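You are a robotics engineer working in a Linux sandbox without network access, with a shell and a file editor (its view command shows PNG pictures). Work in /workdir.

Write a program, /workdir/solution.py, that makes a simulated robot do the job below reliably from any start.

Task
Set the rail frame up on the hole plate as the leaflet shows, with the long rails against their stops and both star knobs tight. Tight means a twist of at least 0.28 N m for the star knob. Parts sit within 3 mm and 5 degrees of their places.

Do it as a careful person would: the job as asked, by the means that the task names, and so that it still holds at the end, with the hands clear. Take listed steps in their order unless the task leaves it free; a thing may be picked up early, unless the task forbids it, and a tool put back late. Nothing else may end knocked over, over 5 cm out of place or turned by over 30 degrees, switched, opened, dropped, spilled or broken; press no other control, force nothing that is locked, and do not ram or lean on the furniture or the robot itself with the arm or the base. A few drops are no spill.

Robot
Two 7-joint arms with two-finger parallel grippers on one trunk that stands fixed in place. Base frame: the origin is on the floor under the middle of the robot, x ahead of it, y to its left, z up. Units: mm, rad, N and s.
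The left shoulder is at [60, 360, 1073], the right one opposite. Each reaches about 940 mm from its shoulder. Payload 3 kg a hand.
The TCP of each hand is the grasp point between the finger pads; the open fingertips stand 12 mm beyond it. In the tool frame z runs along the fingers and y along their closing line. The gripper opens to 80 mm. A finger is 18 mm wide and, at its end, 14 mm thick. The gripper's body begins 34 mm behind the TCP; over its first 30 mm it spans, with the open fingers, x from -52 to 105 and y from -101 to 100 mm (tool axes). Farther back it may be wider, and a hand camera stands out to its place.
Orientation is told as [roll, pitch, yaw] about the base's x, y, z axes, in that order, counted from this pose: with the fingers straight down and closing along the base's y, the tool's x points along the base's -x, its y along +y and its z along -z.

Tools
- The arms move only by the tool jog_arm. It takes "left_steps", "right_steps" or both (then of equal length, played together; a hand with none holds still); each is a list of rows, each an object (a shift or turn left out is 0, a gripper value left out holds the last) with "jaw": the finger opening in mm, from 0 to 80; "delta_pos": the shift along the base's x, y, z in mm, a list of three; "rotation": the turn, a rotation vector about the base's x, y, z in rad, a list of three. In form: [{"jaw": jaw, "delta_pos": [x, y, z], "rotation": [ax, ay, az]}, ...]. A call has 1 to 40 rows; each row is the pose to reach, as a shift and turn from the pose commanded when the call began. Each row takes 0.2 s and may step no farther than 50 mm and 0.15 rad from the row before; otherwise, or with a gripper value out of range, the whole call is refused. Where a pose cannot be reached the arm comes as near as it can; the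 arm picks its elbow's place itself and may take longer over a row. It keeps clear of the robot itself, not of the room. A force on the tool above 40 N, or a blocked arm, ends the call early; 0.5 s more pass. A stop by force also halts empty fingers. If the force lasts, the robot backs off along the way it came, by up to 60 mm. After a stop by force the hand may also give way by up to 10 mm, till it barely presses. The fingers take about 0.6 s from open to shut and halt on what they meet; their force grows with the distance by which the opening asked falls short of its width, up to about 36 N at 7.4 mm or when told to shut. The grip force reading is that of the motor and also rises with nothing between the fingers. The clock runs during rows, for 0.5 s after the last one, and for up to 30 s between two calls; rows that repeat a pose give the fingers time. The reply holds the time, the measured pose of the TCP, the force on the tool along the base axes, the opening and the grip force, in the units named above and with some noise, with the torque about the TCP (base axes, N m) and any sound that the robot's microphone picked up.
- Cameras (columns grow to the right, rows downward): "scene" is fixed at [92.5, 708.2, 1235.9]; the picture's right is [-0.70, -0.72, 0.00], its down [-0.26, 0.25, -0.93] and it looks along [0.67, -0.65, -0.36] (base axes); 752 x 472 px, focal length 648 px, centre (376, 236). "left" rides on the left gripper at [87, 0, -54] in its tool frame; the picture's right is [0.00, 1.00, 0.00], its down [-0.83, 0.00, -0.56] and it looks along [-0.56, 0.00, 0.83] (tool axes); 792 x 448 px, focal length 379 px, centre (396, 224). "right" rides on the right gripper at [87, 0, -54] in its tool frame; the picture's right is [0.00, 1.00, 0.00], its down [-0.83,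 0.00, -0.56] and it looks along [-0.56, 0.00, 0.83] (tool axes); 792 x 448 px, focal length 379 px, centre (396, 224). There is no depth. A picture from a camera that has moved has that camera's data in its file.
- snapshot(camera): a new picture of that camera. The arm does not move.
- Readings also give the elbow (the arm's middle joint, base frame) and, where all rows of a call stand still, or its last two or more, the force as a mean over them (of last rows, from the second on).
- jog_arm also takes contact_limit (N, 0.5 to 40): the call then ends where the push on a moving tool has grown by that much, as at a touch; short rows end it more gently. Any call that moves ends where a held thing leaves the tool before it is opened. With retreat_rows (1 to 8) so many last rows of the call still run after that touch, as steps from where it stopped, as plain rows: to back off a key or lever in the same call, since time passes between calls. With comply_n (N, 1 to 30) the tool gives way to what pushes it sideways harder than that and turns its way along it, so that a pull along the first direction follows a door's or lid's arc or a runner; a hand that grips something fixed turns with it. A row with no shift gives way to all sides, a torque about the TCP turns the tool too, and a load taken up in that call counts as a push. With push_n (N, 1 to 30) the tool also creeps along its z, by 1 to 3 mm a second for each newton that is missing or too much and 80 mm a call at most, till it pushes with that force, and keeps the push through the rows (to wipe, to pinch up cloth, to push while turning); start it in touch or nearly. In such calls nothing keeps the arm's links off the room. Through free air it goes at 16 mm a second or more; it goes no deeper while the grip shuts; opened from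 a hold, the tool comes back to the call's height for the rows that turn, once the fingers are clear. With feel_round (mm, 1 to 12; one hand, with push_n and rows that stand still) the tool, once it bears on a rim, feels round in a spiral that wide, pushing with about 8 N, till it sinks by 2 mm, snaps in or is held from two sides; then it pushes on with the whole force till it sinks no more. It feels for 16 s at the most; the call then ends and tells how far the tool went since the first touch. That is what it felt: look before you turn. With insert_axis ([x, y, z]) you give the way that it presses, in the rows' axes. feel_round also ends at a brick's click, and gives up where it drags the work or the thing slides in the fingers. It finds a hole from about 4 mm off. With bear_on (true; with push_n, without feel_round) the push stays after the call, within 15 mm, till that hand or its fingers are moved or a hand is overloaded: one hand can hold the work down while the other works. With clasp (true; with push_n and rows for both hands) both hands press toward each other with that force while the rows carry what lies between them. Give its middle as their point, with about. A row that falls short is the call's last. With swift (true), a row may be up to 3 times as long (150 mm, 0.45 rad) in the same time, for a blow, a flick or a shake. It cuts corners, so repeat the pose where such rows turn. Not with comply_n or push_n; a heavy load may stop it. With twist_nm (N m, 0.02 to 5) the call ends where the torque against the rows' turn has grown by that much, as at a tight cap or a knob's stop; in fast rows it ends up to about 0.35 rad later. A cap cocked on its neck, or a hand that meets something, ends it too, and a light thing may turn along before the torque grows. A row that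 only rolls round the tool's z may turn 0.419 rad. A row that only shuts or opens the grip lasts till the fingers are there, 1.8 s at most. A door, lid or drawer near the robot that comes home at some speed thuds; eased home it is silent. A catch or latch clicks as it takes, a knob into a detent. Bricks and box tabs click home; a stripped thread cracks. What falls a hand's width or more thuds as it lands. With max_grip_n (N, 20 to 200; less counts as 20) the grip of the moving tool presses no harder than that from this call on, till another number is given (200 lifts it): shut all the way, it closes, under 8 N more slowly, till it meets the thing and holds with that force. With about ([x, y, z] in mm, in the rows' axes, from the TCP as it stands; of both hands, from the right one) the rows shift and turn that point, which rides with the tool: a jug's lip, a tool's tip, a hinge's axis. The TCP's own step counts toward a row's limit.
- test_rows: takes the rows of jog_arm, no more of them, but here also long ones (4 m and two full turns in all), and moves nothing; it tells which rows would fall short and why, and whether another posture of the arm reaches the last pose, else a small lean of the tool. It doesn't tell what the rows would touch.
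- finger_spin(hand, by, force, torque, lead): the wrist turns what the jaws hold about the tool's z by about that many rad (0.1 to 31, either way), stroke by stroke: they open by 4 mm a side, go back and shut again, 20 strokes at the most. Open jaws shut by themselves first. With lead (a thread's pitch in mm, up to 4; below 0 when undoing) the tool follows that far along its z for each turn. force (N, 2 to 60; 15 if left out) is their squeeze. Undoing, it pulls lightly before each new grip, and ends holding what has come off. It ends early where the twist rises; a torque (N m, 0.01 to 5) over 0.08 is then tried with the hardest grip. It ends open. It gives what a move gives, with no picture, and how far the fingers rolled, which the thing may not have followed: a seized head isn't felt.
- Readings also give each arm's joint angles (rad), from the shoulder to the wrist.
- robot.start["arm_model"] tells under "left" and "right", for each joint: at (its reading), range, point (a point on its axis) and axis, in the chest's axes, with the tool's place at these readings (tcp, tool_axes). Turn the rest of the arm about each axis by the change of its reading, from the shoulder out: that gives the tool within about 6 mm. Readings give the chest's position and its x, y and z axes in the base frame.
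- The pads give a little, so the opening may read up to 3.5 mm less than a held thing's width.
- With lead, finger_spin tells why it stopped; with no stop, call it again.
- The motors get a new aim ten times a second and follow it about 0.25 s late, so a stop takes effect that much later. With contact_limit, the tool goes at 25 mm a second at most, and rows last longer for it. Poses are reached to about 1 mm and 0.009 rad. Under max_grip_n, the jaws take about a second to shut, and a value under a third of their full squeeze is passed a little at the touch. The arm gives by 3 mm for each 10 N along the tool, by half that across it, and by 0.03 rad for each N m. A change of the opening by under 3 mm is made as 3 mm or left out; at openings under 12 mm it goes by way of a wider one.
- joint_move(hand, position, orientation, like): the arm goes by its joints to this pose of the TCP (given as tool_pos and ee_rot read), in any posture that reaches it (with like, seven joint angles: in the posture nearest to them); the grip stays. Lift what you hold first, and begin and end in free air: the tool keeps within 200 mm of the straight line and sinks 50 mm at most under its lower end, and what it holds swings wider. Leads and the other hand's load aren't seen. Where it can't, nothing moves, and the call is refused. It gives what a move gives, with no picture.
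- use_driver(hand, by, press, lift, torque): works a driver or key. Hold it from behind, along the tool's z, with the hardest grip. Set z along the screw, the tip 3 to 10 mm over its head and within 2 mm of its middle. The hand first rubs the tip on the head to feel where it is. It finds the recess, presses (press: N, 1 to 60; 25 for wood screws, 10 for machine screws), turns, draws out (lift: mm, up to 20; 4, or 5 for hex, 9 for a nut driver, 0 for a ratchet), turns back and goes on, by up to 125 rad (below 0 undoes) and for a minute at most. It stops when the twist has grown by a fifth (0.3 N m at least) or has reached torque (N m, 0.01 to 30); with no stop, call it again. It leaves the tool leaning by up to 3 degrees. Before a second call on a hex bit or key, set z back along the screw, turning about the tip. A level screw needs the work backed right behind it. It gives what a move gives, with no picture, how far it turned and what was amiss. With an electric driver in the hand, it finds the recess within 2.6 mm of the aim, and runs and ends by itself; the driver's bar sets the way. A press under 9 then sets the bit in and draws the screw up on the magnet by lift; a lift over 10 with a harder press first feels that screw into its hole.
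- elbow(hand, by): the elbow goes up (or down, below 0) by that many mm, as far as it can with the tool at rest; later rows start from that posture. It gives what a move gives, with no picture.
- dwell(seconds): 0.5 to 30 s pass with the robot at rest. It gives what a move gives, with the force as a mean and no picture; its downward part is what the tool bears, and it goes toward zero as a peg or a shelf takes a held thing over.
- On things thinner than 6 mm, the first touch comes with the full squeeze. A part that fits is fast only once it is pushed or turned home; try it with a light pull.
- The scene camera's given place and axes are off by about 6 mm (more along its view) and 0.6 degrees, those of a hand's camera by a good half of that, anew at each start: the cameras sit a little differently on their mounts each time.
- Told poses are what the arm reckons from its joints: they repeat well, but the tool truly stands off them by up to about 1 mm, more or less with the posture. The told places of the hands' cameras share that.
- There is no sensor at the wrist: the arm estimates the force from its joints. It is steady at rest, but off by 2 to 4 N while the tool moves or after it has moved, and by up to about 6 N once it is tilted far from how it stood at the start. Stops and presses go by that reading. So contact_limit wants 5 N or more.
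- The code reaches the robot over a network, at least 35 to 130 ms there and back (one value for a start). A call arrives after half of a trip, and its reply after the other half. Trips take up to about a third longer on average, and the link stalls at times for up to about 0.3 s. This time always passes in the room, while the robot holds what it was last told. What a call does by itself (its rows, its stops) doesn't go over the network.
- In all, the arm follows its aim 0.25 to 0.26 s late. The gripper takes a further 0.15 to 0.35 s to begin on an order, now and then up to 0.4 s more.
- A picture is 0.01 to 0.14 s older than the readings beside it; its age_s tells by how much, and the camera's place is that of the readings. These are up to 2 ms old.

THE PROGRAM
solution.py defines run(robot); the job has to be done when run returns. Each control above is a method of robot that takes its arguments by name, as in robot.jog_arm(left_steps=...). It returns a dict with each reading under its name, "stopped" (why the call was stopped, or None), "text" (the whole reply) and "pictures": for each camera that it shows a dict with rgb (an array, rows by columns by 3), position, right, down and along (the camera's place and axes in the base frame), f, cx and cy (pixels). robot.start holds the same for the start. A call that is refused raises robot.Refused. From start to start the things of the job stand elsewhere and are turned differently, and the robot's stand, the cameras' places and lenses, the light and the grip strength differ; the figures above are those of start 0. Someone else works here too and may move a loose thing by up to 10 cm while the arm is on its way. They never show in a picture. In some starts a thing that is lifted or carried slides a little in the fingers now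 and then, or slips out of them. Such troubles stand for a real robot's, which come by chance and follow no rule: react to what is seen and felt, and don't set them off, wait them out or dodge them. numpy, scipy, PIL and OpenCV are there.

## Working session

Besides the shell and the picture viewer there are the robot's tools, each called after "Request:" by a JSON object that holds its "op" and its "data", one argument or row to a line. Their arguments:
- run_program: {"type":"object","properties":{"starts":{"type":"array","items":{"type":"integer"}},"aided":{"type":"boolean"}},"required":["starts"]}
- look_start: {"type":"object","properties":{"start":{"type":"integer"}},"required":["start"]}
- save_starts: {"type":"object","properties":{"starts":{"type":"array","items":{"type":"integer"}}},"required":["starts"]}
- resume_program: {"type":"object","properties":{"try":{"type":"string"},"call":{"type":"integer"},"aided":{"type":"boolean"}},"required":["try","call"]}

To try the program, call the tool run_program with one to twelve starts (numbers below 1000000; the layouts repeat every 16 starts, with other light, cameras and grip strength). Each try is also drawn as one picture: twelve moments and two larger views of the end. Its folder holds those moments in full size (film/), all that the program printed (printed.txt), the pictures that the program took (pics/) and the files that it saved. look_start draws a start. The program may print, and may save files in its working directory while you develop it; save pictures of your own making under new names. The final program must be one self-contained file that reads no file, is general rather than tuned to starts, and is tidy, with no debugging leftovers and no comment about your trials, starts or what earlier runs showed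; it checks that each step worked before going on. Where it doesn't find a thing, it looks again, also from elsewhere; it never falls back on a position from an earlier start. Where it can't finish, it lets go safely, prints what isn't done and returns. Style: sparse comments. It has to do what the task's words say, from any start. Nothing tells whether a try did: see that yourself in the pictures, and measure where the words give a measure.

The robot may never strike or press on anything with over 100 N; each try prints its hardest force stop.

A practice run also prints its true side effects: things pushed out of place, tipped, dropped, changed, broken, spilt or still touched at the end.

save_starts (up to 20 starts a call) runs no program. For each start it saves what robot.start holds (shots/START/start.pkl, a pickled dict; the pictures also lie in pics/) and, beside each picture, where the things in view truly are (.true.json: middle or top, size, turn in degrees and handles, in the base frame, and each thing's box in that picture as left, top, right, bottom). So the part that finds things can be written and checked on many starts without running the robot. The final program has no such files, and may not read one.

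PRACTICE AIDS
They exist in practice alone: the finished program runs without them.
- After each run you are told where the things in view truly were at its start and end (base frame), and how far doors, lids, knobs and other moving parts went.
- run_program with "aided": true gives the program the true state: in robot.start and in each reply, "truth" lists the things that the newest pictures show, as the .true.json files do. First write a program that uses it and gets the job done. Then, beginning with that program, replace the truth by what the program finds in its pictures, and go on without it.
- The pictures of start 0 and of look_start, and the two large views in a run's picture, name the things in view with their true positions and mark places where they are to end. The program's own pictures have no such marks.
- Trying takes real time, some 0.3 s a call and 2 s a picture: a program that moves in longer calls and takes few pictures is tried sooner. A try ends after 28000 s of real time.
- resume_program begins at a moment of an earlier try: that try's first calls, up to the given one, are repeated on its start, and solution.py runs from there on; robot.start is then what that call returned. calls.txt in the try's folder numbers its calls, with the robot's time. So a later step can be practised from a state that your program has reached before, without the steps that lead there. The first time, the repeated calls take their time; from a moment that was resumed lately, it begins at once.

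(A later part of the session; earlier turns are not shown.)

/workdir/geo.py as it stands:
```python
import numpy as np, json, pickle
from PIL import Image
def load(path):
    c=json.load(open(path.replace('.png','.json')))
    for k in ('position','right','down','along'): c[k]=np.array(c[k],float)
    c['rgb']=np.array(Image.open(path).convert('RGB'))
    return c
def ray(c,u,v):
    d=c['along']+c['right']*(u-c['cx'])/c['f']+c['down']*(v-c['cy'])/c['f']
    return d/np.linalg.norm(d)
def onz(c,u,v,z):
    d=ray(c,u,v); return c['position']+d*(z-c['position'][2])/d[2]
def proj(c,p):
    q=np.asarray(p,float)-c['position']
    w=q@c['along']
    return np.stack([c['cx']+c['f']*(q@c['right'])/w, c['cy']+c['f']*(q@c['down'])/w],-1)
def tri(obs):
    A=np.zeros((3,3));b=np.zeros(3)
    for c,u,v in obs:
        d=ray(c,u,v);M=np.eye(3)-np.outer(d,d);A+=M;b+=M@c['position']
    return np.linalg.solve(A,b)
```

View /workdir/tmp/a.png

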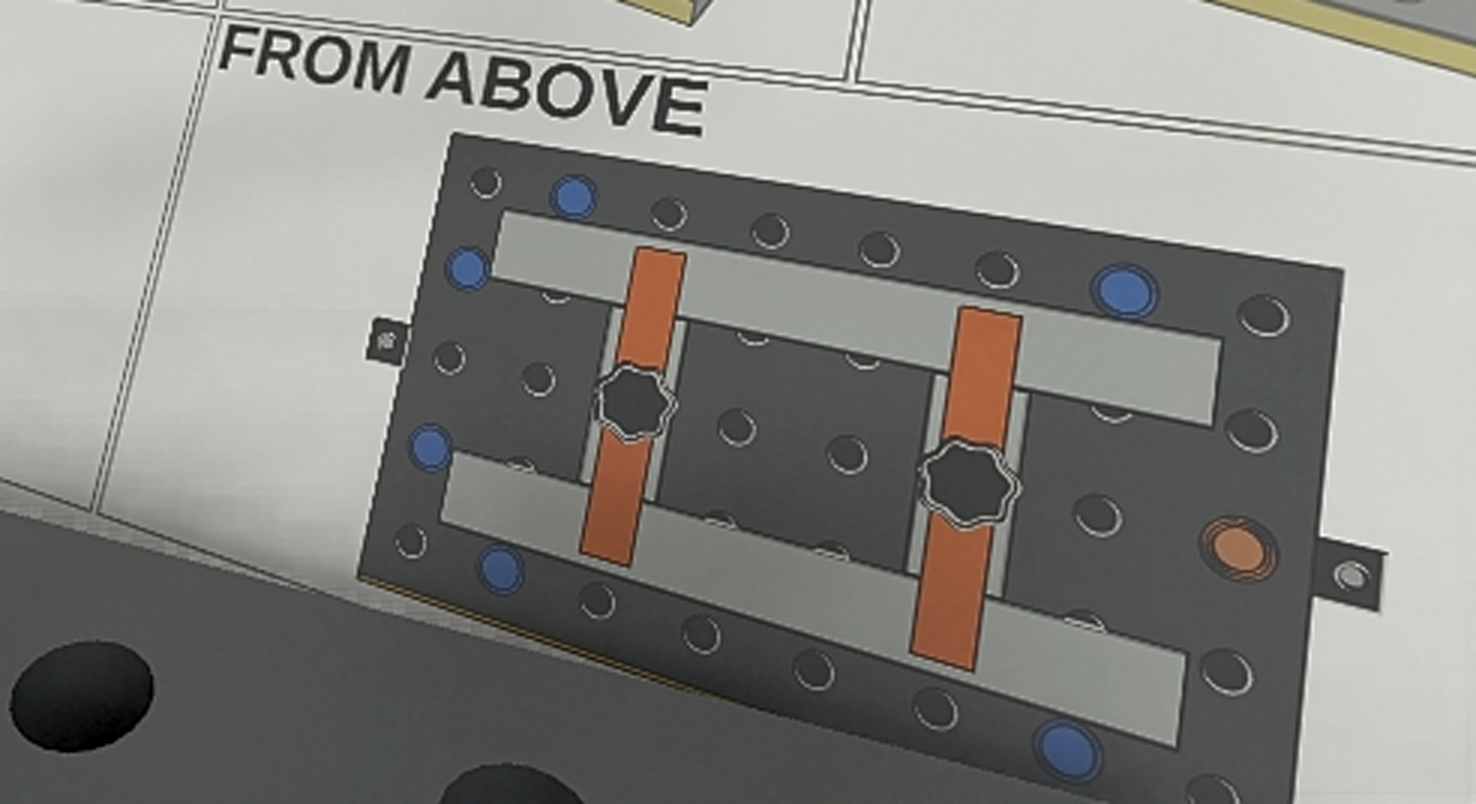

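View /workdir/tmp/b.png

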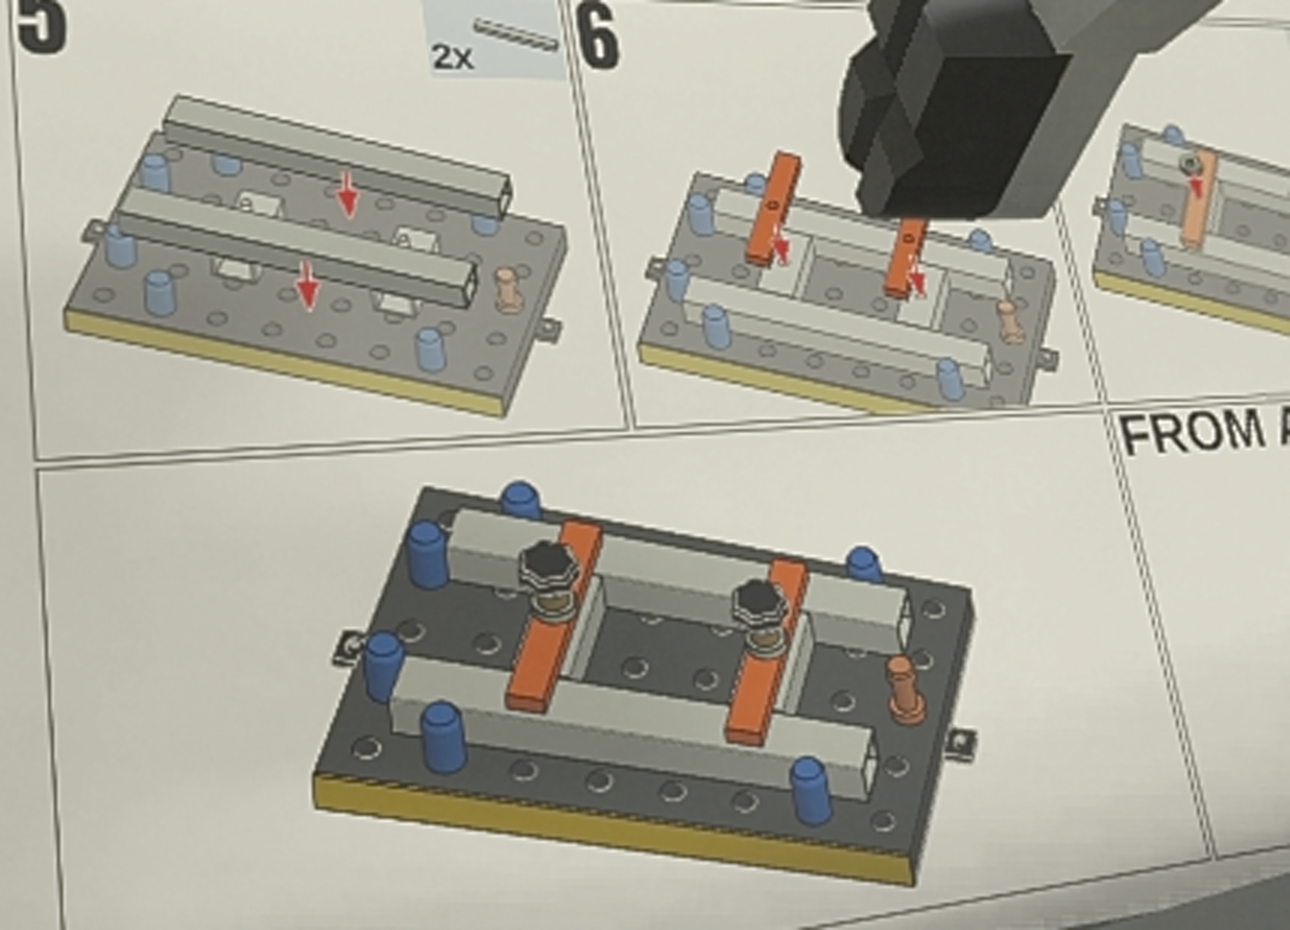

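```bash
cd /workdir; python3 - <<'E'
import cv2,numpy as np
P=np.array([[485,182],[668,213],[770,231],[879,249],[997,269],[1264,316],[1252,430],[1226,671],[936,709],[814,669],[702,634],[597,600],[411,541],[449,358],[538,379],[737,427],[848,454],[1098,515]],float)
U=np.array([[-175,100],[-75,100],[-25,100],[25,100],[75,100],[175,100],[175,50],[175,-50],[75,-100],[25,-100],[-25,-100],[-75,-100],[-175,-100],[-175,0],[-125,0],[-25,0],[25,0],[125,0]],float)
H,_=cv2.findHomography(P,U)
f=lambda p:cv2.perspectiveTransform(np.array([p],float),H)[0].round(1)
print(np.abs(f(P)-U).max())
print('far rail',f([[505,210],[1222,338],[1213,426],[491,277]]))
print('near rail',f([[455,450],[1187,653],[1177,748],[440,520]]))
print('bars',f([[637,247],[686,255],[630,566],[580,551],[961,307],[1022,317],[974,670],[910,653]]))
print('short',f([[612,307],[688,321],[658,502],[581,482],[933,376],[1029,393],[1004,598],[907,571]]))
print('pins',f([[574,197],[1125,292],[467,269],[430,447],[501,569],[1068,749],[1239,548]]))
print('plate',f([[453,132],[1343,269],[358,576]]))
E
```

```text
0.4000000000000057
far rail [[-160.6   86.3]
 [ 161.5   86.9]
 [ 161.7   48.5]
 [-160.9   48.2]]
near rail [[-161.3  -47.4]
 [ 161.4  -47.2]
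 [ 161.6  -85.6]
 [-161.7  -85. ]]
bars [[-87.4  79.4]
 [-62.6  79.9]
 [-62.7 -79.2]
 [-87.7 -79.3]
 [ 62.6  79.4]
 [ 87.3  80. ]
 [ 87.2 -79.2]
 [ 62.1 -80.2]]
short [[-94.4  45.6]
 [-56.   46.6]
 [-55.  -45.3]
 [-93.5 -45.9]
 [ 55.3  44.8]
 [ 93.9  46.2]
 [ 94.8 -45.4]
 [ 56.3 -45.4]]
pins [[-124.7  100.1]
 [ 125.    99.7]
 [-175.1   49.8]
 [-175.2  -49.4]
 [-125.   -99.7]
 [ 124.7  -99.4]
 [ 174.9    0.4]]
plate [[-199.4  125.6]
 [ 199.8  125.4]
 [-200.  -126.3]]
```

View /workdir/tmp/m_left_0.png

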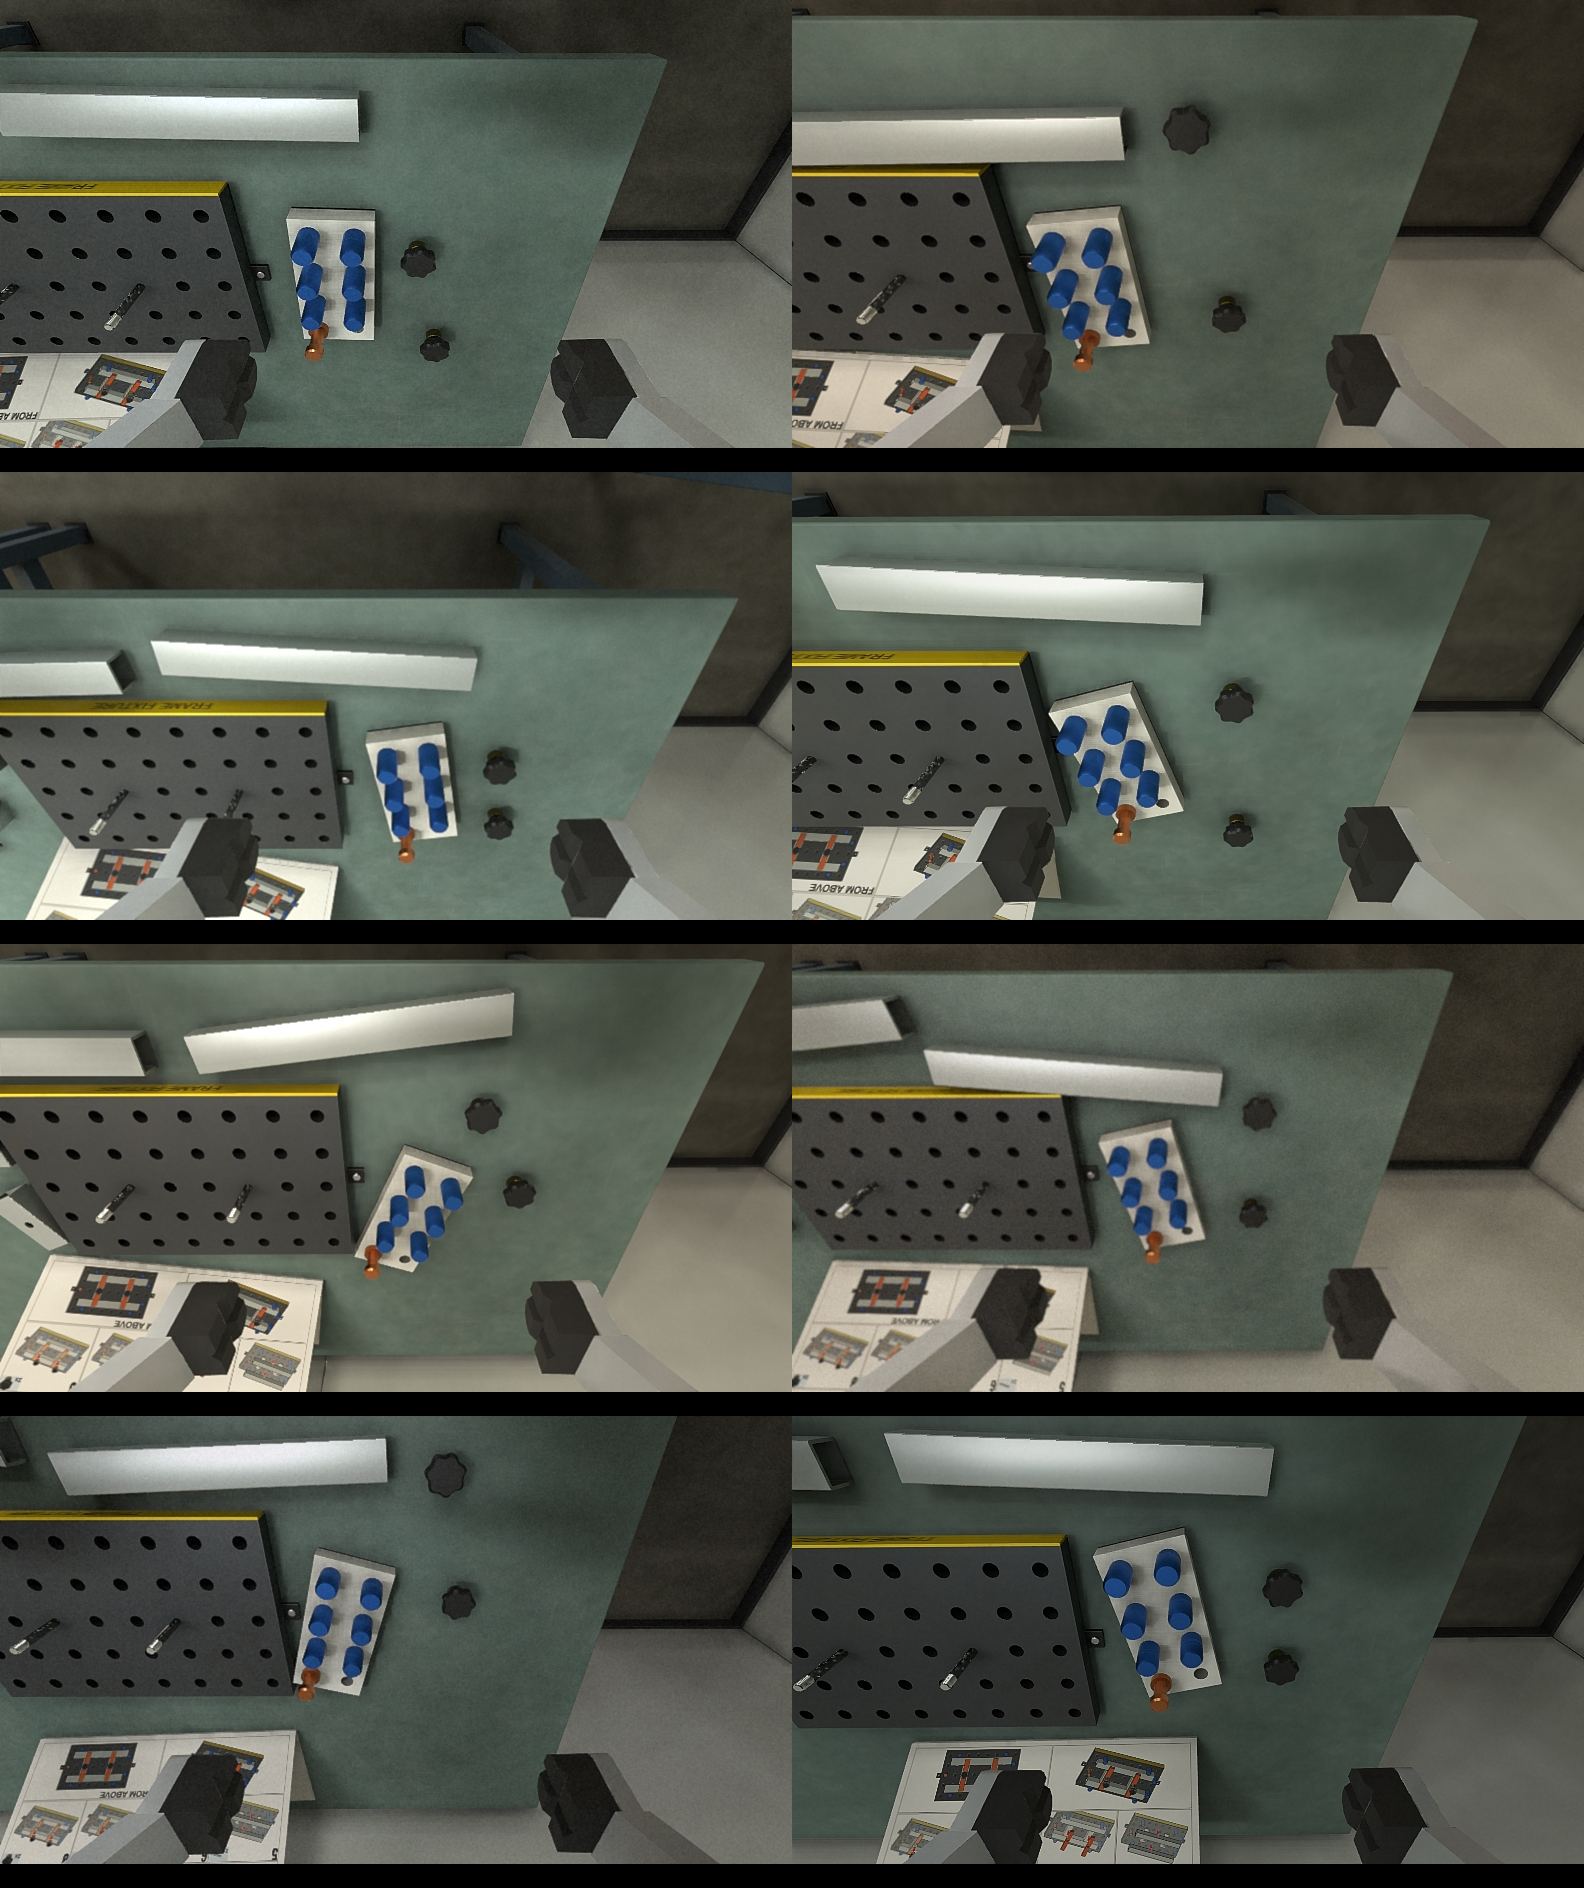

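Request:
{"op": "save_starts", "data": {
  "starts": [16,17,18,19,32,33,48,49]
}}

```text
shots/16: start.pkl, pics/000_scene.true.json, pics/000_right.true.json, pics/000_left.true.json
shots/17: start.pkl, pics/000_scene.true.json, pics/000_right.true.json, pics/000_left.true.json
shots/18: start.pkl, pics/000_scene.true.json, pics/000_right.true.json, pics/000_left.true.json
shots/19: start.pkl, pics/000_scene.true.json, pics/000_right.true.json, pics/000_left.true.json
shots/32: start.pkl, pics/000_scene.true.json, pics/000_right.true.json, pics/000_left.true.json
shots/33: start.pkl, pics/000_scene.true.json, pics/000_right.true.json, pics/000_left.true.json
shots/48: start.pkl, pics/000_scene.true.json, pics/000_right.true.json, pics/000_left.true.json
shots/49: start.pkl, pics/000_scene.true.json, pics/000_right.true.json, pics/000_left.true.json
```

```bash
cd /workdir; cat > t_plate.py <<'E'
from geo import *
import cv2,sys
from scipy.optimize import least_squares
def topview(c,z,x0,x1,y0,y1,res):
    xs=np.arange(x0,x1,res);ys=np.arange(y0,y1,res)
    X,Y=np.meshgrid(xs,ys,indexing='ij')
    uv=proj(c,np.stack([X,Y,np.full_like(X,z)],-1)).astype(np.float32)
    return cv2.remap(c['rgb'],uv[...,0],uv[...,1],cv2.INTER_LINEAR)
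def holes(c):
    g=cv2.GaussianBlur(c['rgb'].astype(np.float32).mean(2),(0,0),0.8)
    bg=cv2.medianBlur(g.astype(np.uint8),41).astype(np.float32)
    m=(g<0.55*bg).astype(np.uint8)
    n,lab,st,ce=cv2.connectedComponentsWithStats(m)
    out=[]
    for i in range(1,n):
        if st[i,4]<15 or st[i,4]>900: continue
        ys,xs=np.nonzero(lab==i)
        P=np.array([onz(c,u,v,765)[:2] for u,v in zip(xs,ys)])
        e=np.sqrt(np.linalg.eigvalsh(np.cov(P.T)))*4
        if 12<e[0] and e[1]<20: out.append((*ce[i],*e))
    return np.array(out)
for s in list(range(20))+[32,33,48,49]:
    d=pickle.load(open(f'shots/{s}/start.pkl','rb'))['pictures']
    r=[]
    for cam in ('right','left'):
        c=d[cam];h=holes(c)
        P=np.array([onz(c,u,v,765)[:2] for u,v in h[:,:2]])
        best=max(((np.sum(np.abs((P-p+25)%50-25).max(1)<5),i) for i,p in enumerate(P)))
        p=P[best[1]];ok=np.abs((P-p+25)%50-25).max(1)<6
        P=P[ok];ij=np.round((P-p)/50);ij[:,0]-=ij[:,0].min()+2
        ij[:,1]-= (ij[:,1].min()+3.5) if cam=='right' else (ij[:,1].max()-3.5)
        def f(a):
            R=np.array([[np.cos(a[2]),-np.sin(a[2])],[np.sin(a[2]),np.cos(a[2])]])
            Q=np.array([onz(c,u,v,a[3])[:2] for u,v in h[ok,:2]])
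            return (ij*50@R.T+a[:2]-Q).ravel()
        o=least_squares(f,[780,0,0,765],loss='soft_l1',f_scale=0.3)
        r.append(f'{cam} n={ok.sum()} {o.x[0]:.1f} {o.x[1]:.1f} yaw {np.degrees(o.x[2]):.2f} z {o.x[3]:.1f} rms {np.median(np.abs(o.fun)):.2f} d={h[ok,2:].mean():.1f}')
    th=json.load(open(f'shots/{s}/pics/000_scene.true.json'))['things']
    print(s,r,th[0]['centre'])
E
python3 t_plate.py
```

```text
0 ['right n=33 783.8 -24.5 yaw 0.20 z 766.4 rms 0.21 d=15.3', 'left n=24 773.9 -20.0 yaw -0.22 z 770.7 rms 0.18 d=16.0'] [709.0, 314.0, 775.0]
1 ['right n=36 781.2 -21.7 yaw -0.20 z 767.4 rms 0.11 d=14.3', 'left n=21 782.5 -22.0 yaw -0.00 z 761.5 rms 0.08 d=14.9'] [726.0, 283.0, 775.0]
2 ['right n=37 786.2 -18.5 yaw 0.05 z 765.4 rms 0.19 d=14.3', 'left n=33 781.6 -18.5 yaw 0.01 z 771.2 rms 0.18 d=14.4'] [710.0, 299.0, 775.0]
3 ['right n=37 780.2 -18.5 yaw -0.08 z 763.7 rms 0.18 d=15.3', 'left n=24 780.1 -18.6 yaw 0.14 z 762.8 rms 0.08 d=15.3'] [717.0, 270.0, 775.0]
4 ['right n=31 781.6 -23.9 yaw -0.16 z 775.5 rms 0.12 d=15.4', 'left n=37 780.5 -24.3 yaw 0.14 z 764.5 rms 0.18 d=14.9'] [780.0, 313.0, 775.0]
5 ['right n=37 777.4 -19.7 yaw 0.09 z 767.9 rms 0.10 d=15.0', 'left n=33 783.5 -20.7 yaw 0.08 z 762.9 rms 0.22 d=13.9'] [722.0, 290.0, 775.0]
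6 ['right n=37 776.7 -16.0 yaw 0.03 z 768.8 rms 0.15 d=15.3', 'left n=31 778.3 -22.6 yaw 0.03 z 771.9 rms 0.32 d=15.7'] [735.0, 298.0, 775.0]
7 ['right n=37 781.9 -22.3 yaw 0.03 z 764.8 rms 0.16 d=15.2', 'left n=30 783.4 -17.9 yaw 0.36 z 772.3 rms 0.23 d=16.2'] [672.0, 284.0, 775.0]
8 ['right n=37 786.8 -19.3 yaw -0.08 z 762.6 rms 0.12 d=14.5', 'left n=31 781.3 -22.4 yaw -0.08 z 762.0 rms 0.12 d=15.7'] [659.0, 309.0, 775.0]
9 ['right n=37 784.5 -17.9 yaw -0.54 z 765.1 rms 0.22 d=14.7', 'left n=36 777.7 -21.2 yaw -0.18 z 768.3 rms 0.07 d=14.6'] [658.0, 269.0, 775.0]
10 ['right n=37 778.2 -24.2 yaw 0.08 z 768.7 rms 0.16 d=15.1', 'left n=24 781.0 -21.5 yaw -0.13 z 761.0 rms 0.08 d=15.2'] [738.0, 317.0, 775.0]
11 ['right n=35 776.3 -20.5 yaw -0.18 z 768.3 rms 0.20 d=15.3', 'left n=30 779.6 -22.9 yaw 0.05 z 767.3 rms 0.13 d=14.4'] [702.0, 307.0, 775.0]
12 ['right n=31 778.0 -22.3 yaw -0.47 z 778.1 rms 0.09 d=15.2', 'left n=30 775.3 -17.8 yaw -0.45 z 766.1 rms 0.14 d=15.1'] [694.0, 285.0, 775.0]
13 ['right n=36 782.0 -23.8 yaw 0.35 z 763.1 rms 0.23 d=14.5', 'left n=31 776.4 -19.2 yaw -0.04 z 761.8 rms 0.12 d=15.4'] [687.0, 294.0, 775.0]
14 ['right n=37 780.5 -24.9 yaw -0.45 z 768.4 rms 0.16 d=15.2', 'left n=32 776.2 -22.4 yaw 0.03 z 767.8 rms 0.21 d=14.3'] [688.0, 309.0, 775.0]
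15 ['right n=36 776.1 -23.0 yaw 0.34 z 767.3 rms 0.18 d=14.0', 'left n=31 778.4 -20.5 yaw 0.22 z 771.4 rms 0.12 d=14.6'] [746.0, 322.0, 775.0]
16 ['right n=37 783.7 -23.1 yaw -0.52 z 770.0 rms 0.12 d=15.5', 'left n=32 784.1 -21.1 yaw 0.07 z 764.5 rms 0.11 d=14.0'] [709.0, 314.0, 775.0]
17 ['right n=37 771.9 -17.5 yaw 0.03 z 768.5 rms 0.22 d=14.0', 'left n=27 785.6 -23.7 yaw -0.12 z 765.9 rms 0.08 d=15.1'] [726.0, 282.0, 775.0]
18 ['right n=37 783.1 -21.9 yaw -0.25 z 766.7 rms 0.14 d=15.2', 'left n=30 777.9 -17.8 yaw 0.22 z 770.0 rms 0.11 d=15.5'] [710.0, 299.0, 775.0]
19 ['right n=36 783.3 -20.0 yaw 0.42 z 761.9 rms 0.14 d=14.8', 'left n=34 770.9 -20.8 yaw -0.21 z 769.2 rms 0.31 d=15.0'] [717.0, 270.0, 775.0]
32 ['right n=37 780.1 -22.3 yaw -0.63 z 763.9 rms 0.15 d=15.0', 'left n=35 779.8 -22.5 yaw 0.42 z 770.4 rms 0.26 d=15.1'] [709.0, 314.0, 775.0]
33 ['right n=37 778.2 -24.6 yaw 0.27 z 763.9 rms 0.20 d=15.0', 'left n=33 777.8 -18.8 yaw -0.30 z 766.9 rms 0.17 d=14.7'] [726.0, 282.0, 775.0]
48 ['right n=37 769.6 -18.0 yaw -0.01 z 772.5 rms 0.21 d=15.2', 'left n=9 779.8 -24.7 yaw 0.29 z 769.1 rms 0.23 d=15.6'] [709.0, 314.0, 775.0]
49 ['right n=37 782.1 -22.9 yaw 0.32 z 767.7 rms 0.16 d=15.7', 'left n=37 780.3 -26.2 yaw 0.24 z 768.6 rms 0.30 d=14.4'] [726.0, 282.0, 775.0]
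```

```bash
cd /workdir; cat > base.py <<'E'
import numpy as np, time, json
from scipy.spatial.transform import Rotation as Rot
R0=np.diag([-1.,1,-1])
def rmat(rpy): return Rot.from_euler('xyz',rpy).as_matrix()@R0
Rz=lambda t:Rot.from_rotvec([0,0,t]).as_matrix()
Ry=lambda t:Rot.from_rotvec([0,t,0]).as_matrix()
Rx=lambda t:Rot.from_rotvec([t,0,0]).as_matrix()
CAM=np.array([87,0,-54.])
def ori(yaw,tilt,flip=False,side=0): return Rz(yaw)@Rx(side)@Ry(-tilt)@(Rz(np.pi) if flip else np.eye(3))@R0
class Arm:
    def __init__(s,robot,h):
        s.r=robot;s.h=h;st=robot.start;s.o=st
        s.p=np.array(st[h+'_tool_pos'],float);s.R=rmat(st[h+'_ee_rot'])
    def meas(s): return np.array(s.o[s.h+'_tool_pos'],float),rmat(s.o[s.h+'_ee_rot'])
    def go(s,p,R=None,step=40,jaw=None,hold=0,**kw):
        R=s.R if R is None else R
        d=np.array(p,float)-s.p;rv=Rot.from_matrix(R@s.R.T).as_rotvec()
        n=int(max(1,np.ceil(np.linalg.norm(d)/step),np.ceil(np.linalg.norm(rv)/0.13)))
        rows=[{'delta_pos':(d*min(1,(i+1)/n)).tolist(),'rotation':(rv*min(1,(i+1)/n)).tolist()} for i in range(n+hold)]
        if jaw is not None:
            for r in rows: r['jaw']=jaw
        o=s.o=s.r.jog_arm(**{s.h+'_steps':rows},**kw)
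        s.p=np.array(p,float);s.R=R
        mp,mR=s.meas()
        print(f"{o['clock']:.1f}",s.h,np.round(p,1),'err',(mp-s.p).round(1),(Rot.from_matrix(mR@R.T).as_rotvec()*1000).round(0),'F',o[s.h+'_wrist_force'],'jaw',o[s.h+'_opening'],o[s.h+'_grip_force'],'q4',o[s.h+'_joint angles'][3],o['stopped'] or '')
        ex=[l for l in o['text'].split('\n') if not l.startswith(('left_','right_','clock','chest')) and 'joints allow' not in l]
        if ex: print('   >>',ex)
        if o['stopped'] or ex: s.p,s.R=mp,mR
        return o
    def snap(s): return s.r.snapshot(camera=s.h)
E
cat > e1.py <<'E'
def run(robot):
    print(json.dumps(robot.start['truth'])[:600])
    for h,sg in (('right',-1),('left',1)):
        a=Arm(robot,h)
        home=a.p.copy()
        y=-20+sg*110
        for p,R in (([700,y,960],ori(0,0)),([720,y,900],ori(-sg*0.8,0.1)),([720,y+sg*60,900],ori(sg*0.5,0.1)),([720,y,920],ori(1.4*-sg,0)),([760,y,930],ori(0,0.2)@Rz(sg*2.6)),([790,y,930],ori(-sg*0.3,0.42,True)),([800,y,870],ori(-sg*0.3,0.42,True))):
            a.go(p,R); o=a.snap()
        print(o['text'],o.keys())
        for i in range(3):
            a.go(a.p)
        for i in range(3):
            mp,mR=a.meas()
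            a.go(a.p+[0.3,0,0])
        for i in range(3):
            a.go(a.p+[0,0.5,0])
        for i in range(3):
            a.go(a.p+[0,0,-2])
        print(robot.dwell(seconds=1)['text'])
        if h=='right':
            for p in ([760,-430,900],[700,-420,830],[860,-420,840],[760,-280,850]):
                a.go(p,ori(0,0.42,True));a.snap()
        else:
            for p in ([760,260,900],[850,260,860],[720,390,850]):
                a.go(p,ori(0,0.42,True));a.snap()
        a.go([650,sg*300,1000],ori(0,0.2)@Rz(sg*1.6))
        a.go([600,sg*350,1000],R0)
E
cat base.py e1.py > solution.py
```

```text
(no output)
```

Request:
{"op": "run_program", "data": {
  "starts": [3],
  "aided": true
}}

```text
start 3: the program ran to its end; ended at 82 s after 72 calls; force stops 0; side effects: none; picture: runs/006_start3/film.png
truly, at the start (base frame, mm): stop pin middle [717.0, 270.0, 775.0], turned -74.0 degrees; stop pin middle [731.0, 222.0, 775.0], turned -74.0 degrees; stop pin middle [765.0, 283.0, 775.0], turned -74.0 degrees; stop pin middle [779.0, 235.0, 775.0], turned -74.0 degrees; stop pin middle [813.0, 297.0, 775.0], turned -74.0 degrees; stop pin middle [827.0, 249.0, 775.0], turned -74.0 degrees; earth post middle [875.0, 263.0, 778.0], turned -74.0 degrees; long frame rail middle [586.0, 195.0, 755.0], turned -93.0 degrees; short frame rail middle [686.0, -298.0, 755.0], turned -19.0 degrees; clamp bar middle [846.0, -402.0, 756.0], turned 4.0 degrees; thrust washer middle [712.0, -411.0, 754.0], turned -86.0 degrees; long frame rail middle [592.0, -220.0, 755.0], turned -91.0 degrees; short frame rail middle [827.0, -315.0, 755.0], turned -9.0 degrees; clamp bar middle [850.0, -457.0, 756.0], turned 4.0 degrees; thrust washer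 middle [715.0, -466.0, 754.0], turned -86.0 degrees; star knob middle [705.0, 394.0, 757.0], turned -100.0 degrees
truly, at the end (base frame, mm): stop pin middle [717.0, 270.0, 775.0], turned -74.0 degrees; stop pin middle [731.0, 222.0, 775.0], turned -74.0 degrees; stop pin middle [765.0, 283.0, 775.0], turned -74.0 degrees; stop pin middle [779.0, 235.0, 775.0], turned -74.0 degrees; stop pin middle [813.0, 297.0, 775.0], turned -74.0 degrees; stop pin middle [827.0, 249.0, 775.0], turned -74.0 degrees; earth post middle [875.0, 263.0, 778.0], turned -74.0 degrees; long frame rail middle [586.0, 195.0, 755.0], turned -93.0 degrees; short frame rail middle [686.0, -298.0, 755.0], turned -19.0 degrees; clamp bar middle [846.0, -402.0, 756.0], turned 4.0 degrees; thrust washer middle [712.0, -411.0, 754.0], turned -86.0 degrees; long frame rail middle [592.0, -220.0, 755.0], turned -91.0 degrees; short frame rail middle [827.0, -315.0, 755.0], turned -9.0 degrees; clamp bar middle [850.0, -457.0, 756.0], turned 4.0 degrees; thrust washer middle [715.0, -466.0, 754.0], turned -86.0 degrees; star knob middle [705.0, 394.0, 757.0], turned -100.0 degrees
3. -2.] F [-0.2, 0.3, -1.8] jaw 80.1 0.1 q4 1.461 
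61.1 left [800.  90. 870.] err [-0.3  0.2  0.1] [-1. -3. -2.] F [-0.2, 0.3, -2.1] jaw 80.1 0.0 q4 1.461 
61.9 left [800.  90. 870.] err [-0.3  0.2  0.1] [-1. -3. -2.] F [-0.3, 0.4, -1.9] jaw 80.1 0.0 q4 1.461 
62.7 left [800.3  90.  870. ] err [-0.6  0.2  0.1] [-1. -3. -2.] F [-0.2, 0.4, -2.1] jaw 80.1 0.1 q4 1.461 
63.5 left [800.6  90.  870. ] err [0.2 0.2 0.2] [-1. -3. -2.] F [0.4, 0.3, -2.0] jaw 80.1 0.0 q4 1.456 
64.3 left [800.9  90.  870. ] err [-0.1  0.2  0.1] [-1. -3. -2.] F [0.5, 0.1, -2.3] jaw 80.1 0.0 q4 1.456 
65.1 left [800.9  90.5 870. ] err [-0.1 -0.3  0.1] [-1. -3. -2.] F [0.5, 0.3, -2.3] jaw 80.1 0.0 q4 1.456 
65.8 left [800.9  91.  870. ] err [-0.6  0.2 -0.2] [-1. -3. -2.] F [0.6, -0.2, -1.8] jaw 80.1 0.1 q4 1.461 
66.6 left [800.9  91.5 870. ] err [-0.5 -0.2  0. ] [-1. -3. -2.] F [0.5, 0.0, -1.9] jaw 80.1 0.1 q4 1.459 
67.4 left [800.9  91.5 868. ] err [-0.4 -0.1 -0.1] [-3. -2. -2.] F [-0.2, 0.6, -1.1] jaw 80.1 0.2 q4 1.457 
68.2 left [800.9  91.5 866. ] err [-0.4  0.  -0.1] [-1. -3. -2.] F [0.0, 0.0, -1.0] jaw 80.1 0.0 q4 1.457 
69.0 left [800.9  91.5 864. ] err [-0.6 -0.1  0.1] [-1. -3. -2.] F [0.0, -0.1, -0.9] jaw 80.1 0.2 q4 1.456 
clock: 70.5
left_tool_pos: [800.3, 91.3, 864.2]
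left_ee_rot: [0.0, 0.423, 2.84]
left_wrist_force: [0.2, -0.1, -0.8]
left_mean force: [0.21, -0.03, -0.68]
left_moment: [-0.02, 0.12, 0.03]
left_opening: 80.1
left_grip_force: 0.0
left_joint angles: [-0.077, 0.932, 0.525, 1.456, -0.796, 0.51, -2.634]
left_elbow: [358.1, 341.9, 1203.9]
right_tool_pos: [600.0, -349.8, 999.1]
right_ee_rot: [-0.002, -0.002, 0.002]
right_wrist_force: [0.2, 0.5, 0.4]
right_mean force: [0.28, 0.58, 0.4]
right_moment: [-0.07, 0.02, 0.0]
right_opening: 80.1
right_grip_force: 0.0
right_joint angles: [-0.253, 0.063, 0.274, 2.19, -0.024, 0.89, 0.035]
right_elbow: [160.8, -363.1, 1383.0]
chest position: [0.2, -0.0, 1073.2]
chest axes: [[1.0, 0.0, 0.0], [0.0, 1.0, 0.0], [0.0, 0.0, 1.0]]
72.3 left [760 260 900] err [-0.8  0.2 -0.2] [-3. -2.  0.] F [-0.2, 0.3, -3.2] jaw 80.1 0.0 q4 1.855 
73.8 left [850 260 860] err [-0.6 -0.1 -1.2] [ 0.  3. -2.] F [-1.0, -0.1, -1.4] jaw 80.1 0.2 q4 1.405 
75.5 left [720 390 850] err [-0.1 -0.9  0.2] [-2. -2. -2.] F [-0.2, 0.1, -0.9] jaw 80.1 0.1 q4 2.014 
78.6 left [ 650  300 1000] err [-0.6 -0.2 -0.3] [ 1. -1.  2.] F [0.4, 0.5, -1.1] jaw 80.1 0.0 q4 2.161 
81.8 left [ 600  350 1000] err [-0.5  0.1 -0.4] [3. 2. 3.] F [1.3, 0.7, -0.8] jaw 80.1 0.0 q4 2.189
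```

```bash
cd /workdir; grep -E "^[0-9]+\.[0-9] |^\[|>>|dict_keys" runs/006_start3/printed.txt | head -36 | cut -c1-700; cat > sheet.py <<'E'
import sys,glob
from PIL import Image,ImageDraw
out=sys.argv[1];cols=int(sys.argv[2]);sc=float(sys.argv[3]);fs=sys.argv[4:]
w,h=int(792*sc),int(448*sc)
M=Image.new('RGB',(w*cols,h*((len(fs)+cols-1)//cols)))
for i,f in enumerate(fs):
    im=Image.open(f).convert('RGB').resize((w,h),Image.LANCZOS);ImageDraw.Draw(im).text((3,3),f.split('/')[-1],fill=(255,255,0))
    M.paste(im,((i%cols)*w,(i//cols)*h))
M.save(out)
E
ls runs/006_start3/pics/*.png | tr '\n' ' '; python3 sheet.py tmp/a.png 2 1 $(ls runs/006_start3/pics/*_right.png | tail -6) $(ls runs/006_start3/pics/*_left.png | tail -3)
```

```text
[{"name": "stop pin", "centre": [717.0, 270.0, 775.0], "size": [25.0, 25.0, 58.0], "yaw": -74.0, "tilt": 0, "foot_top_z": [746.0, 804.0]}, {"name": "stop pin", "centre": [731.0, 222.0, 775.0], "size": [25.0, 25.0, 58.0], "yaw": -74.0, "tilt": 0, "foot_top_z": [746.0, 804.0]}, {"name": "stop pin", "centre": [765.0, 283.0, 775.0], "size": [25.0, 25.0, 58.0], "yaw": -74.0, "tilt": 0, "foot_top_z": [746.0, 804.0]}, {"name": "stop pin", "centre": [779.0, 235.0, 775.0], "size": [25.0, 25.0, 58.0], "yaw": -74.0, "tilt": 0, "foot_top_z": [746.0, 804.0]}, {"name": "stop pin", "centre": [813.0, 297.0, 7
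1.6 right [ 700 -130  960] err [-0.2  0.9  0.7] [-2.  2.  0.] F [1.1, 0.2, 1.9] jaw 80.1 0.2 q4 1.639 
3.7 right [ 720 -130  900] err [ 0.2  0.  -0.4] [ 2. -2.  1.] F [0.5, 0.0, 2.4] jaw 80.1 0.0 q4 1.674 
6.3 right [ 720 -190  900] err [ 0.8  0.2 -0.2] [ 3.  1. -1.] F [2.1, 1.2, 2.1] jaw 80.1 0.1 q4 1.738 
10.0 right [ 720 -130  920] err [ 0.2  0.1 -0.3] [-3. -4.  3.] F [-0.1, -0.4, 0.5] jaw 80.1 0.1 q4 1.569 
12.7 right [ 760 -130  930] err [0.2 0.2 0.1] [-5.  3.  5.] F [-0.9, 2.0, 1.7] jaw 80.1 0.0 q4 1.546 
14.8 right [ 790 -130  930] err [-0.3  0.2  0. ] [0. 5. 4.] F [0.5, 1.0, 3.9] jaw 80.1 0.2 q4 1.595 
15.9 right [ 800 -130  870] err [0.2 0.8 0.5] [1. 6. 2.] F [1.0, 1.2, 2.6] jaw 80.1 0.0 q4 1.525 
taken dict_keys(['stopped', 'text', 'taken', 'truth', 'pictures'])
16.8 right [ 800. -130.  870.] err [0.  0.8 0. ] [1. 6. 2.] F [0.8, 1.6, 2.4] jaw 80.1 0.0 q4 1.525 
17.5 right [ 800. -130.  870.] err [0.  0.8 0.1] [1. 6. 2.] F [0.8, 1.4, 2.4] jaw 80.1 0.1 q4 1.525 
18.3 right [ 800. -130.  870.] err [0.  0.8 0. ] [1. 6. 2.] F [0.9, 1.6, 2.3] jaw 80.1 0.2 q4 1.525 
19.1 right [ 800.3 -130.   870. ] err [-0.3  0.8  0. ] [1. 6. 2.] F [0.8, 1.4, 2.4] jaw 80.1 0.1 q4 1.525 
19.9 right [ 800.6 -130.   870. ] err [-0.6  0.8  0. ] [1. 6. 2.] F [0.9, 1.6, 2.4] jaw 80.1 0.1 q4 1.525 
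20.6 right [ 800.9 -130.   870. ] err [ 0.4  0.  -0.1] [1. 6. 2.] F [1.0, 1.9, 1.8] jaw 80.1 0.0 q4 1.52 
21.4 right [ 800.9 -129.5  870. ] err [0.  0.5 0. ] [1. 6. 2.] F [1.4, 1.8, 1.6] jaw 80.1 0.1 q4 1.52 
22.2 right [ 800.9 -129.   870. ] err [0. 0. 0.] [1. 6. 2.] F [1.4, 1.8, 1.6] jaw 80.1 0.1 q4 1.52 
23.0 right [ 800.9 -128.5  870. ] err [-0.5  0.5 -0.1] [1. 6. 2.] F [1.2, 1.5, 1.6] jaw 80.1 0.0 q4 1.522 
23.8 right [ 800.9 -128.5  868. ] err [-0.2  0.3  0.1] [1. 6. 2.] F [1.3, 1.9, 2.6] jaw 80.1 0.0 q4 1.52 
24.6 right [ 800.9 -128.5  866. ] err [-0.3  0.4 -0.1] [1. 6. 2.] F [1.4, 2.3, 3.0] jaw 80.1 0.0 q4 1.518 
25.4 right [ 800.9 -128.5  864. ] err [-0.3  0.3  0. ] [1. 6. 2.] F [1.3, 2.8, 3.6] jaw 80.1 0.0 q4 1.517 
29.9 right [ 760 -430  900] err [ 0.5  1.2 -0.1] [ 0.  1. -0.] F [0.7, -0.3, 1.6] jaw 80.1 0.1 q4 1.878 
31.9 right [ 700 -420  830] err [0.2 0.3 0.2] [ 0.  1. -0.] F [3.1, -0.1, 1.8] jaw 80.1 0.0 q4 2.063 
33.6 right [ 860 -420  840] err [-0.5 -0.7 -0.1] [ 2.  5. -1.] F [0.0, -0.7, 2.7] jaw 80.1 0.1 q4 1.363 
36.0 right [ 760 -280  850] err [ 0.2 -0.9 -0.3] [-0.  1.  1.] F [2.1, 0.8, 2.3] jaw 80.1 0.0 q4 1.836 
39.8 right [ 650 -300 1000] err [0.8 0.6 0.3] [5. 1. 5.] F [1.4, -1.7, 0.8] jaw 80.1 0.3 q4 2.155 
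43.0 right [ 600 -350 1000] err [ 0.   0.  -0.7] [-3. -2. -0.] F [0.7, 0.9, 0.8] jaw 80.1 0.1 q4 2.19 
45.1 left [700  90 960] err [-0.4 -0.3  0.4] [ 3.  3. -2.] F [1.0, 2.0, -1.1] jaw 80.1 0.1 q4 1.564 
47.2 left [720  90 900] err [-0.4  0.2  0.7] [-1. -4. -3.] F [-0.7, 0.1, -0.3] jaw 80.1 0.0 q4 1.609 
49.9 left [720 150 900] err [ 0.2 -0.1 -0.4] [-2. -0.  3.] F [-0.6, -1.2, -2.9] jaw 80.1 0.0 q4 1.684 
53.6 left [720  90 920] err [-0.1 -0.1  0.3] [-2. -2. -2.] F [-0.7, 1.1, 0.0] jaw 80.1 0.2 q4 1.491 
56.2 left [760  90 930] err [ 0.  -0.1 -0.2] [-1. -0. -4.] F [-0.8, 0.3, -0.4] jaw 80.1 0.0 q4 1.475 
58.3 left [790  90 930] err [-0.4 -0.2 -0.4] [ 1. -2. -5.] F [-1.2, -0.5, -2.1] jaw 80.1 0.1 q4 1.529 
59.5 left [800  90 870] err [-0.3  0.6  0.1] [-1. -3. -2.] F [-0.5, 0.9, -2.1] jaw 80.1 0.0 q4 1.461 
taken dict_keys(['stopped', 'text', 'taken', 'truth', 'pictures'])
60.4 left [800.  90. 870.] err [-0.3  0.2  0. ] [-1. -3. -2.] F [-0.2, 0.3, -1.8] jaw 80.1 0.1 q4 1.461 
runs/006_start3/pics/000_left.png runs/006_start3/pics/000_right.png runs/006_start3/pics/000_scene.png runs/006_start3/pics/002_right.png runs/006_start3/pics/004_right.png runs/006_start3/pics/007_right.png runs/006_start3/pics/009_right.png runs/006_start3/pics/012_right.png runs/006_start3/pics/014_right.png runs/006_start3/pics/016_right.png runs/006_start3/pics/034_right.png runs/006_start3/pics/036_right.png runs/006_start3/pics/038_right.png runs/006_start3/pics/041_right.png runs/006_start3/pics/046_left.png runs/006_start3/pics/048_left.png runs/006_start3/pics/051_left.png runs/006_start3/pics/053_left.png runs/006_start3/pics/056_left.png runs/006_start3/pics/058_left.png runs/006_start3/pics/060_left.png runs/006_start3/pics/077_left.png runs/006_start3/pics/080_left.png runs/006_start3/pics/082_left.png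 
```

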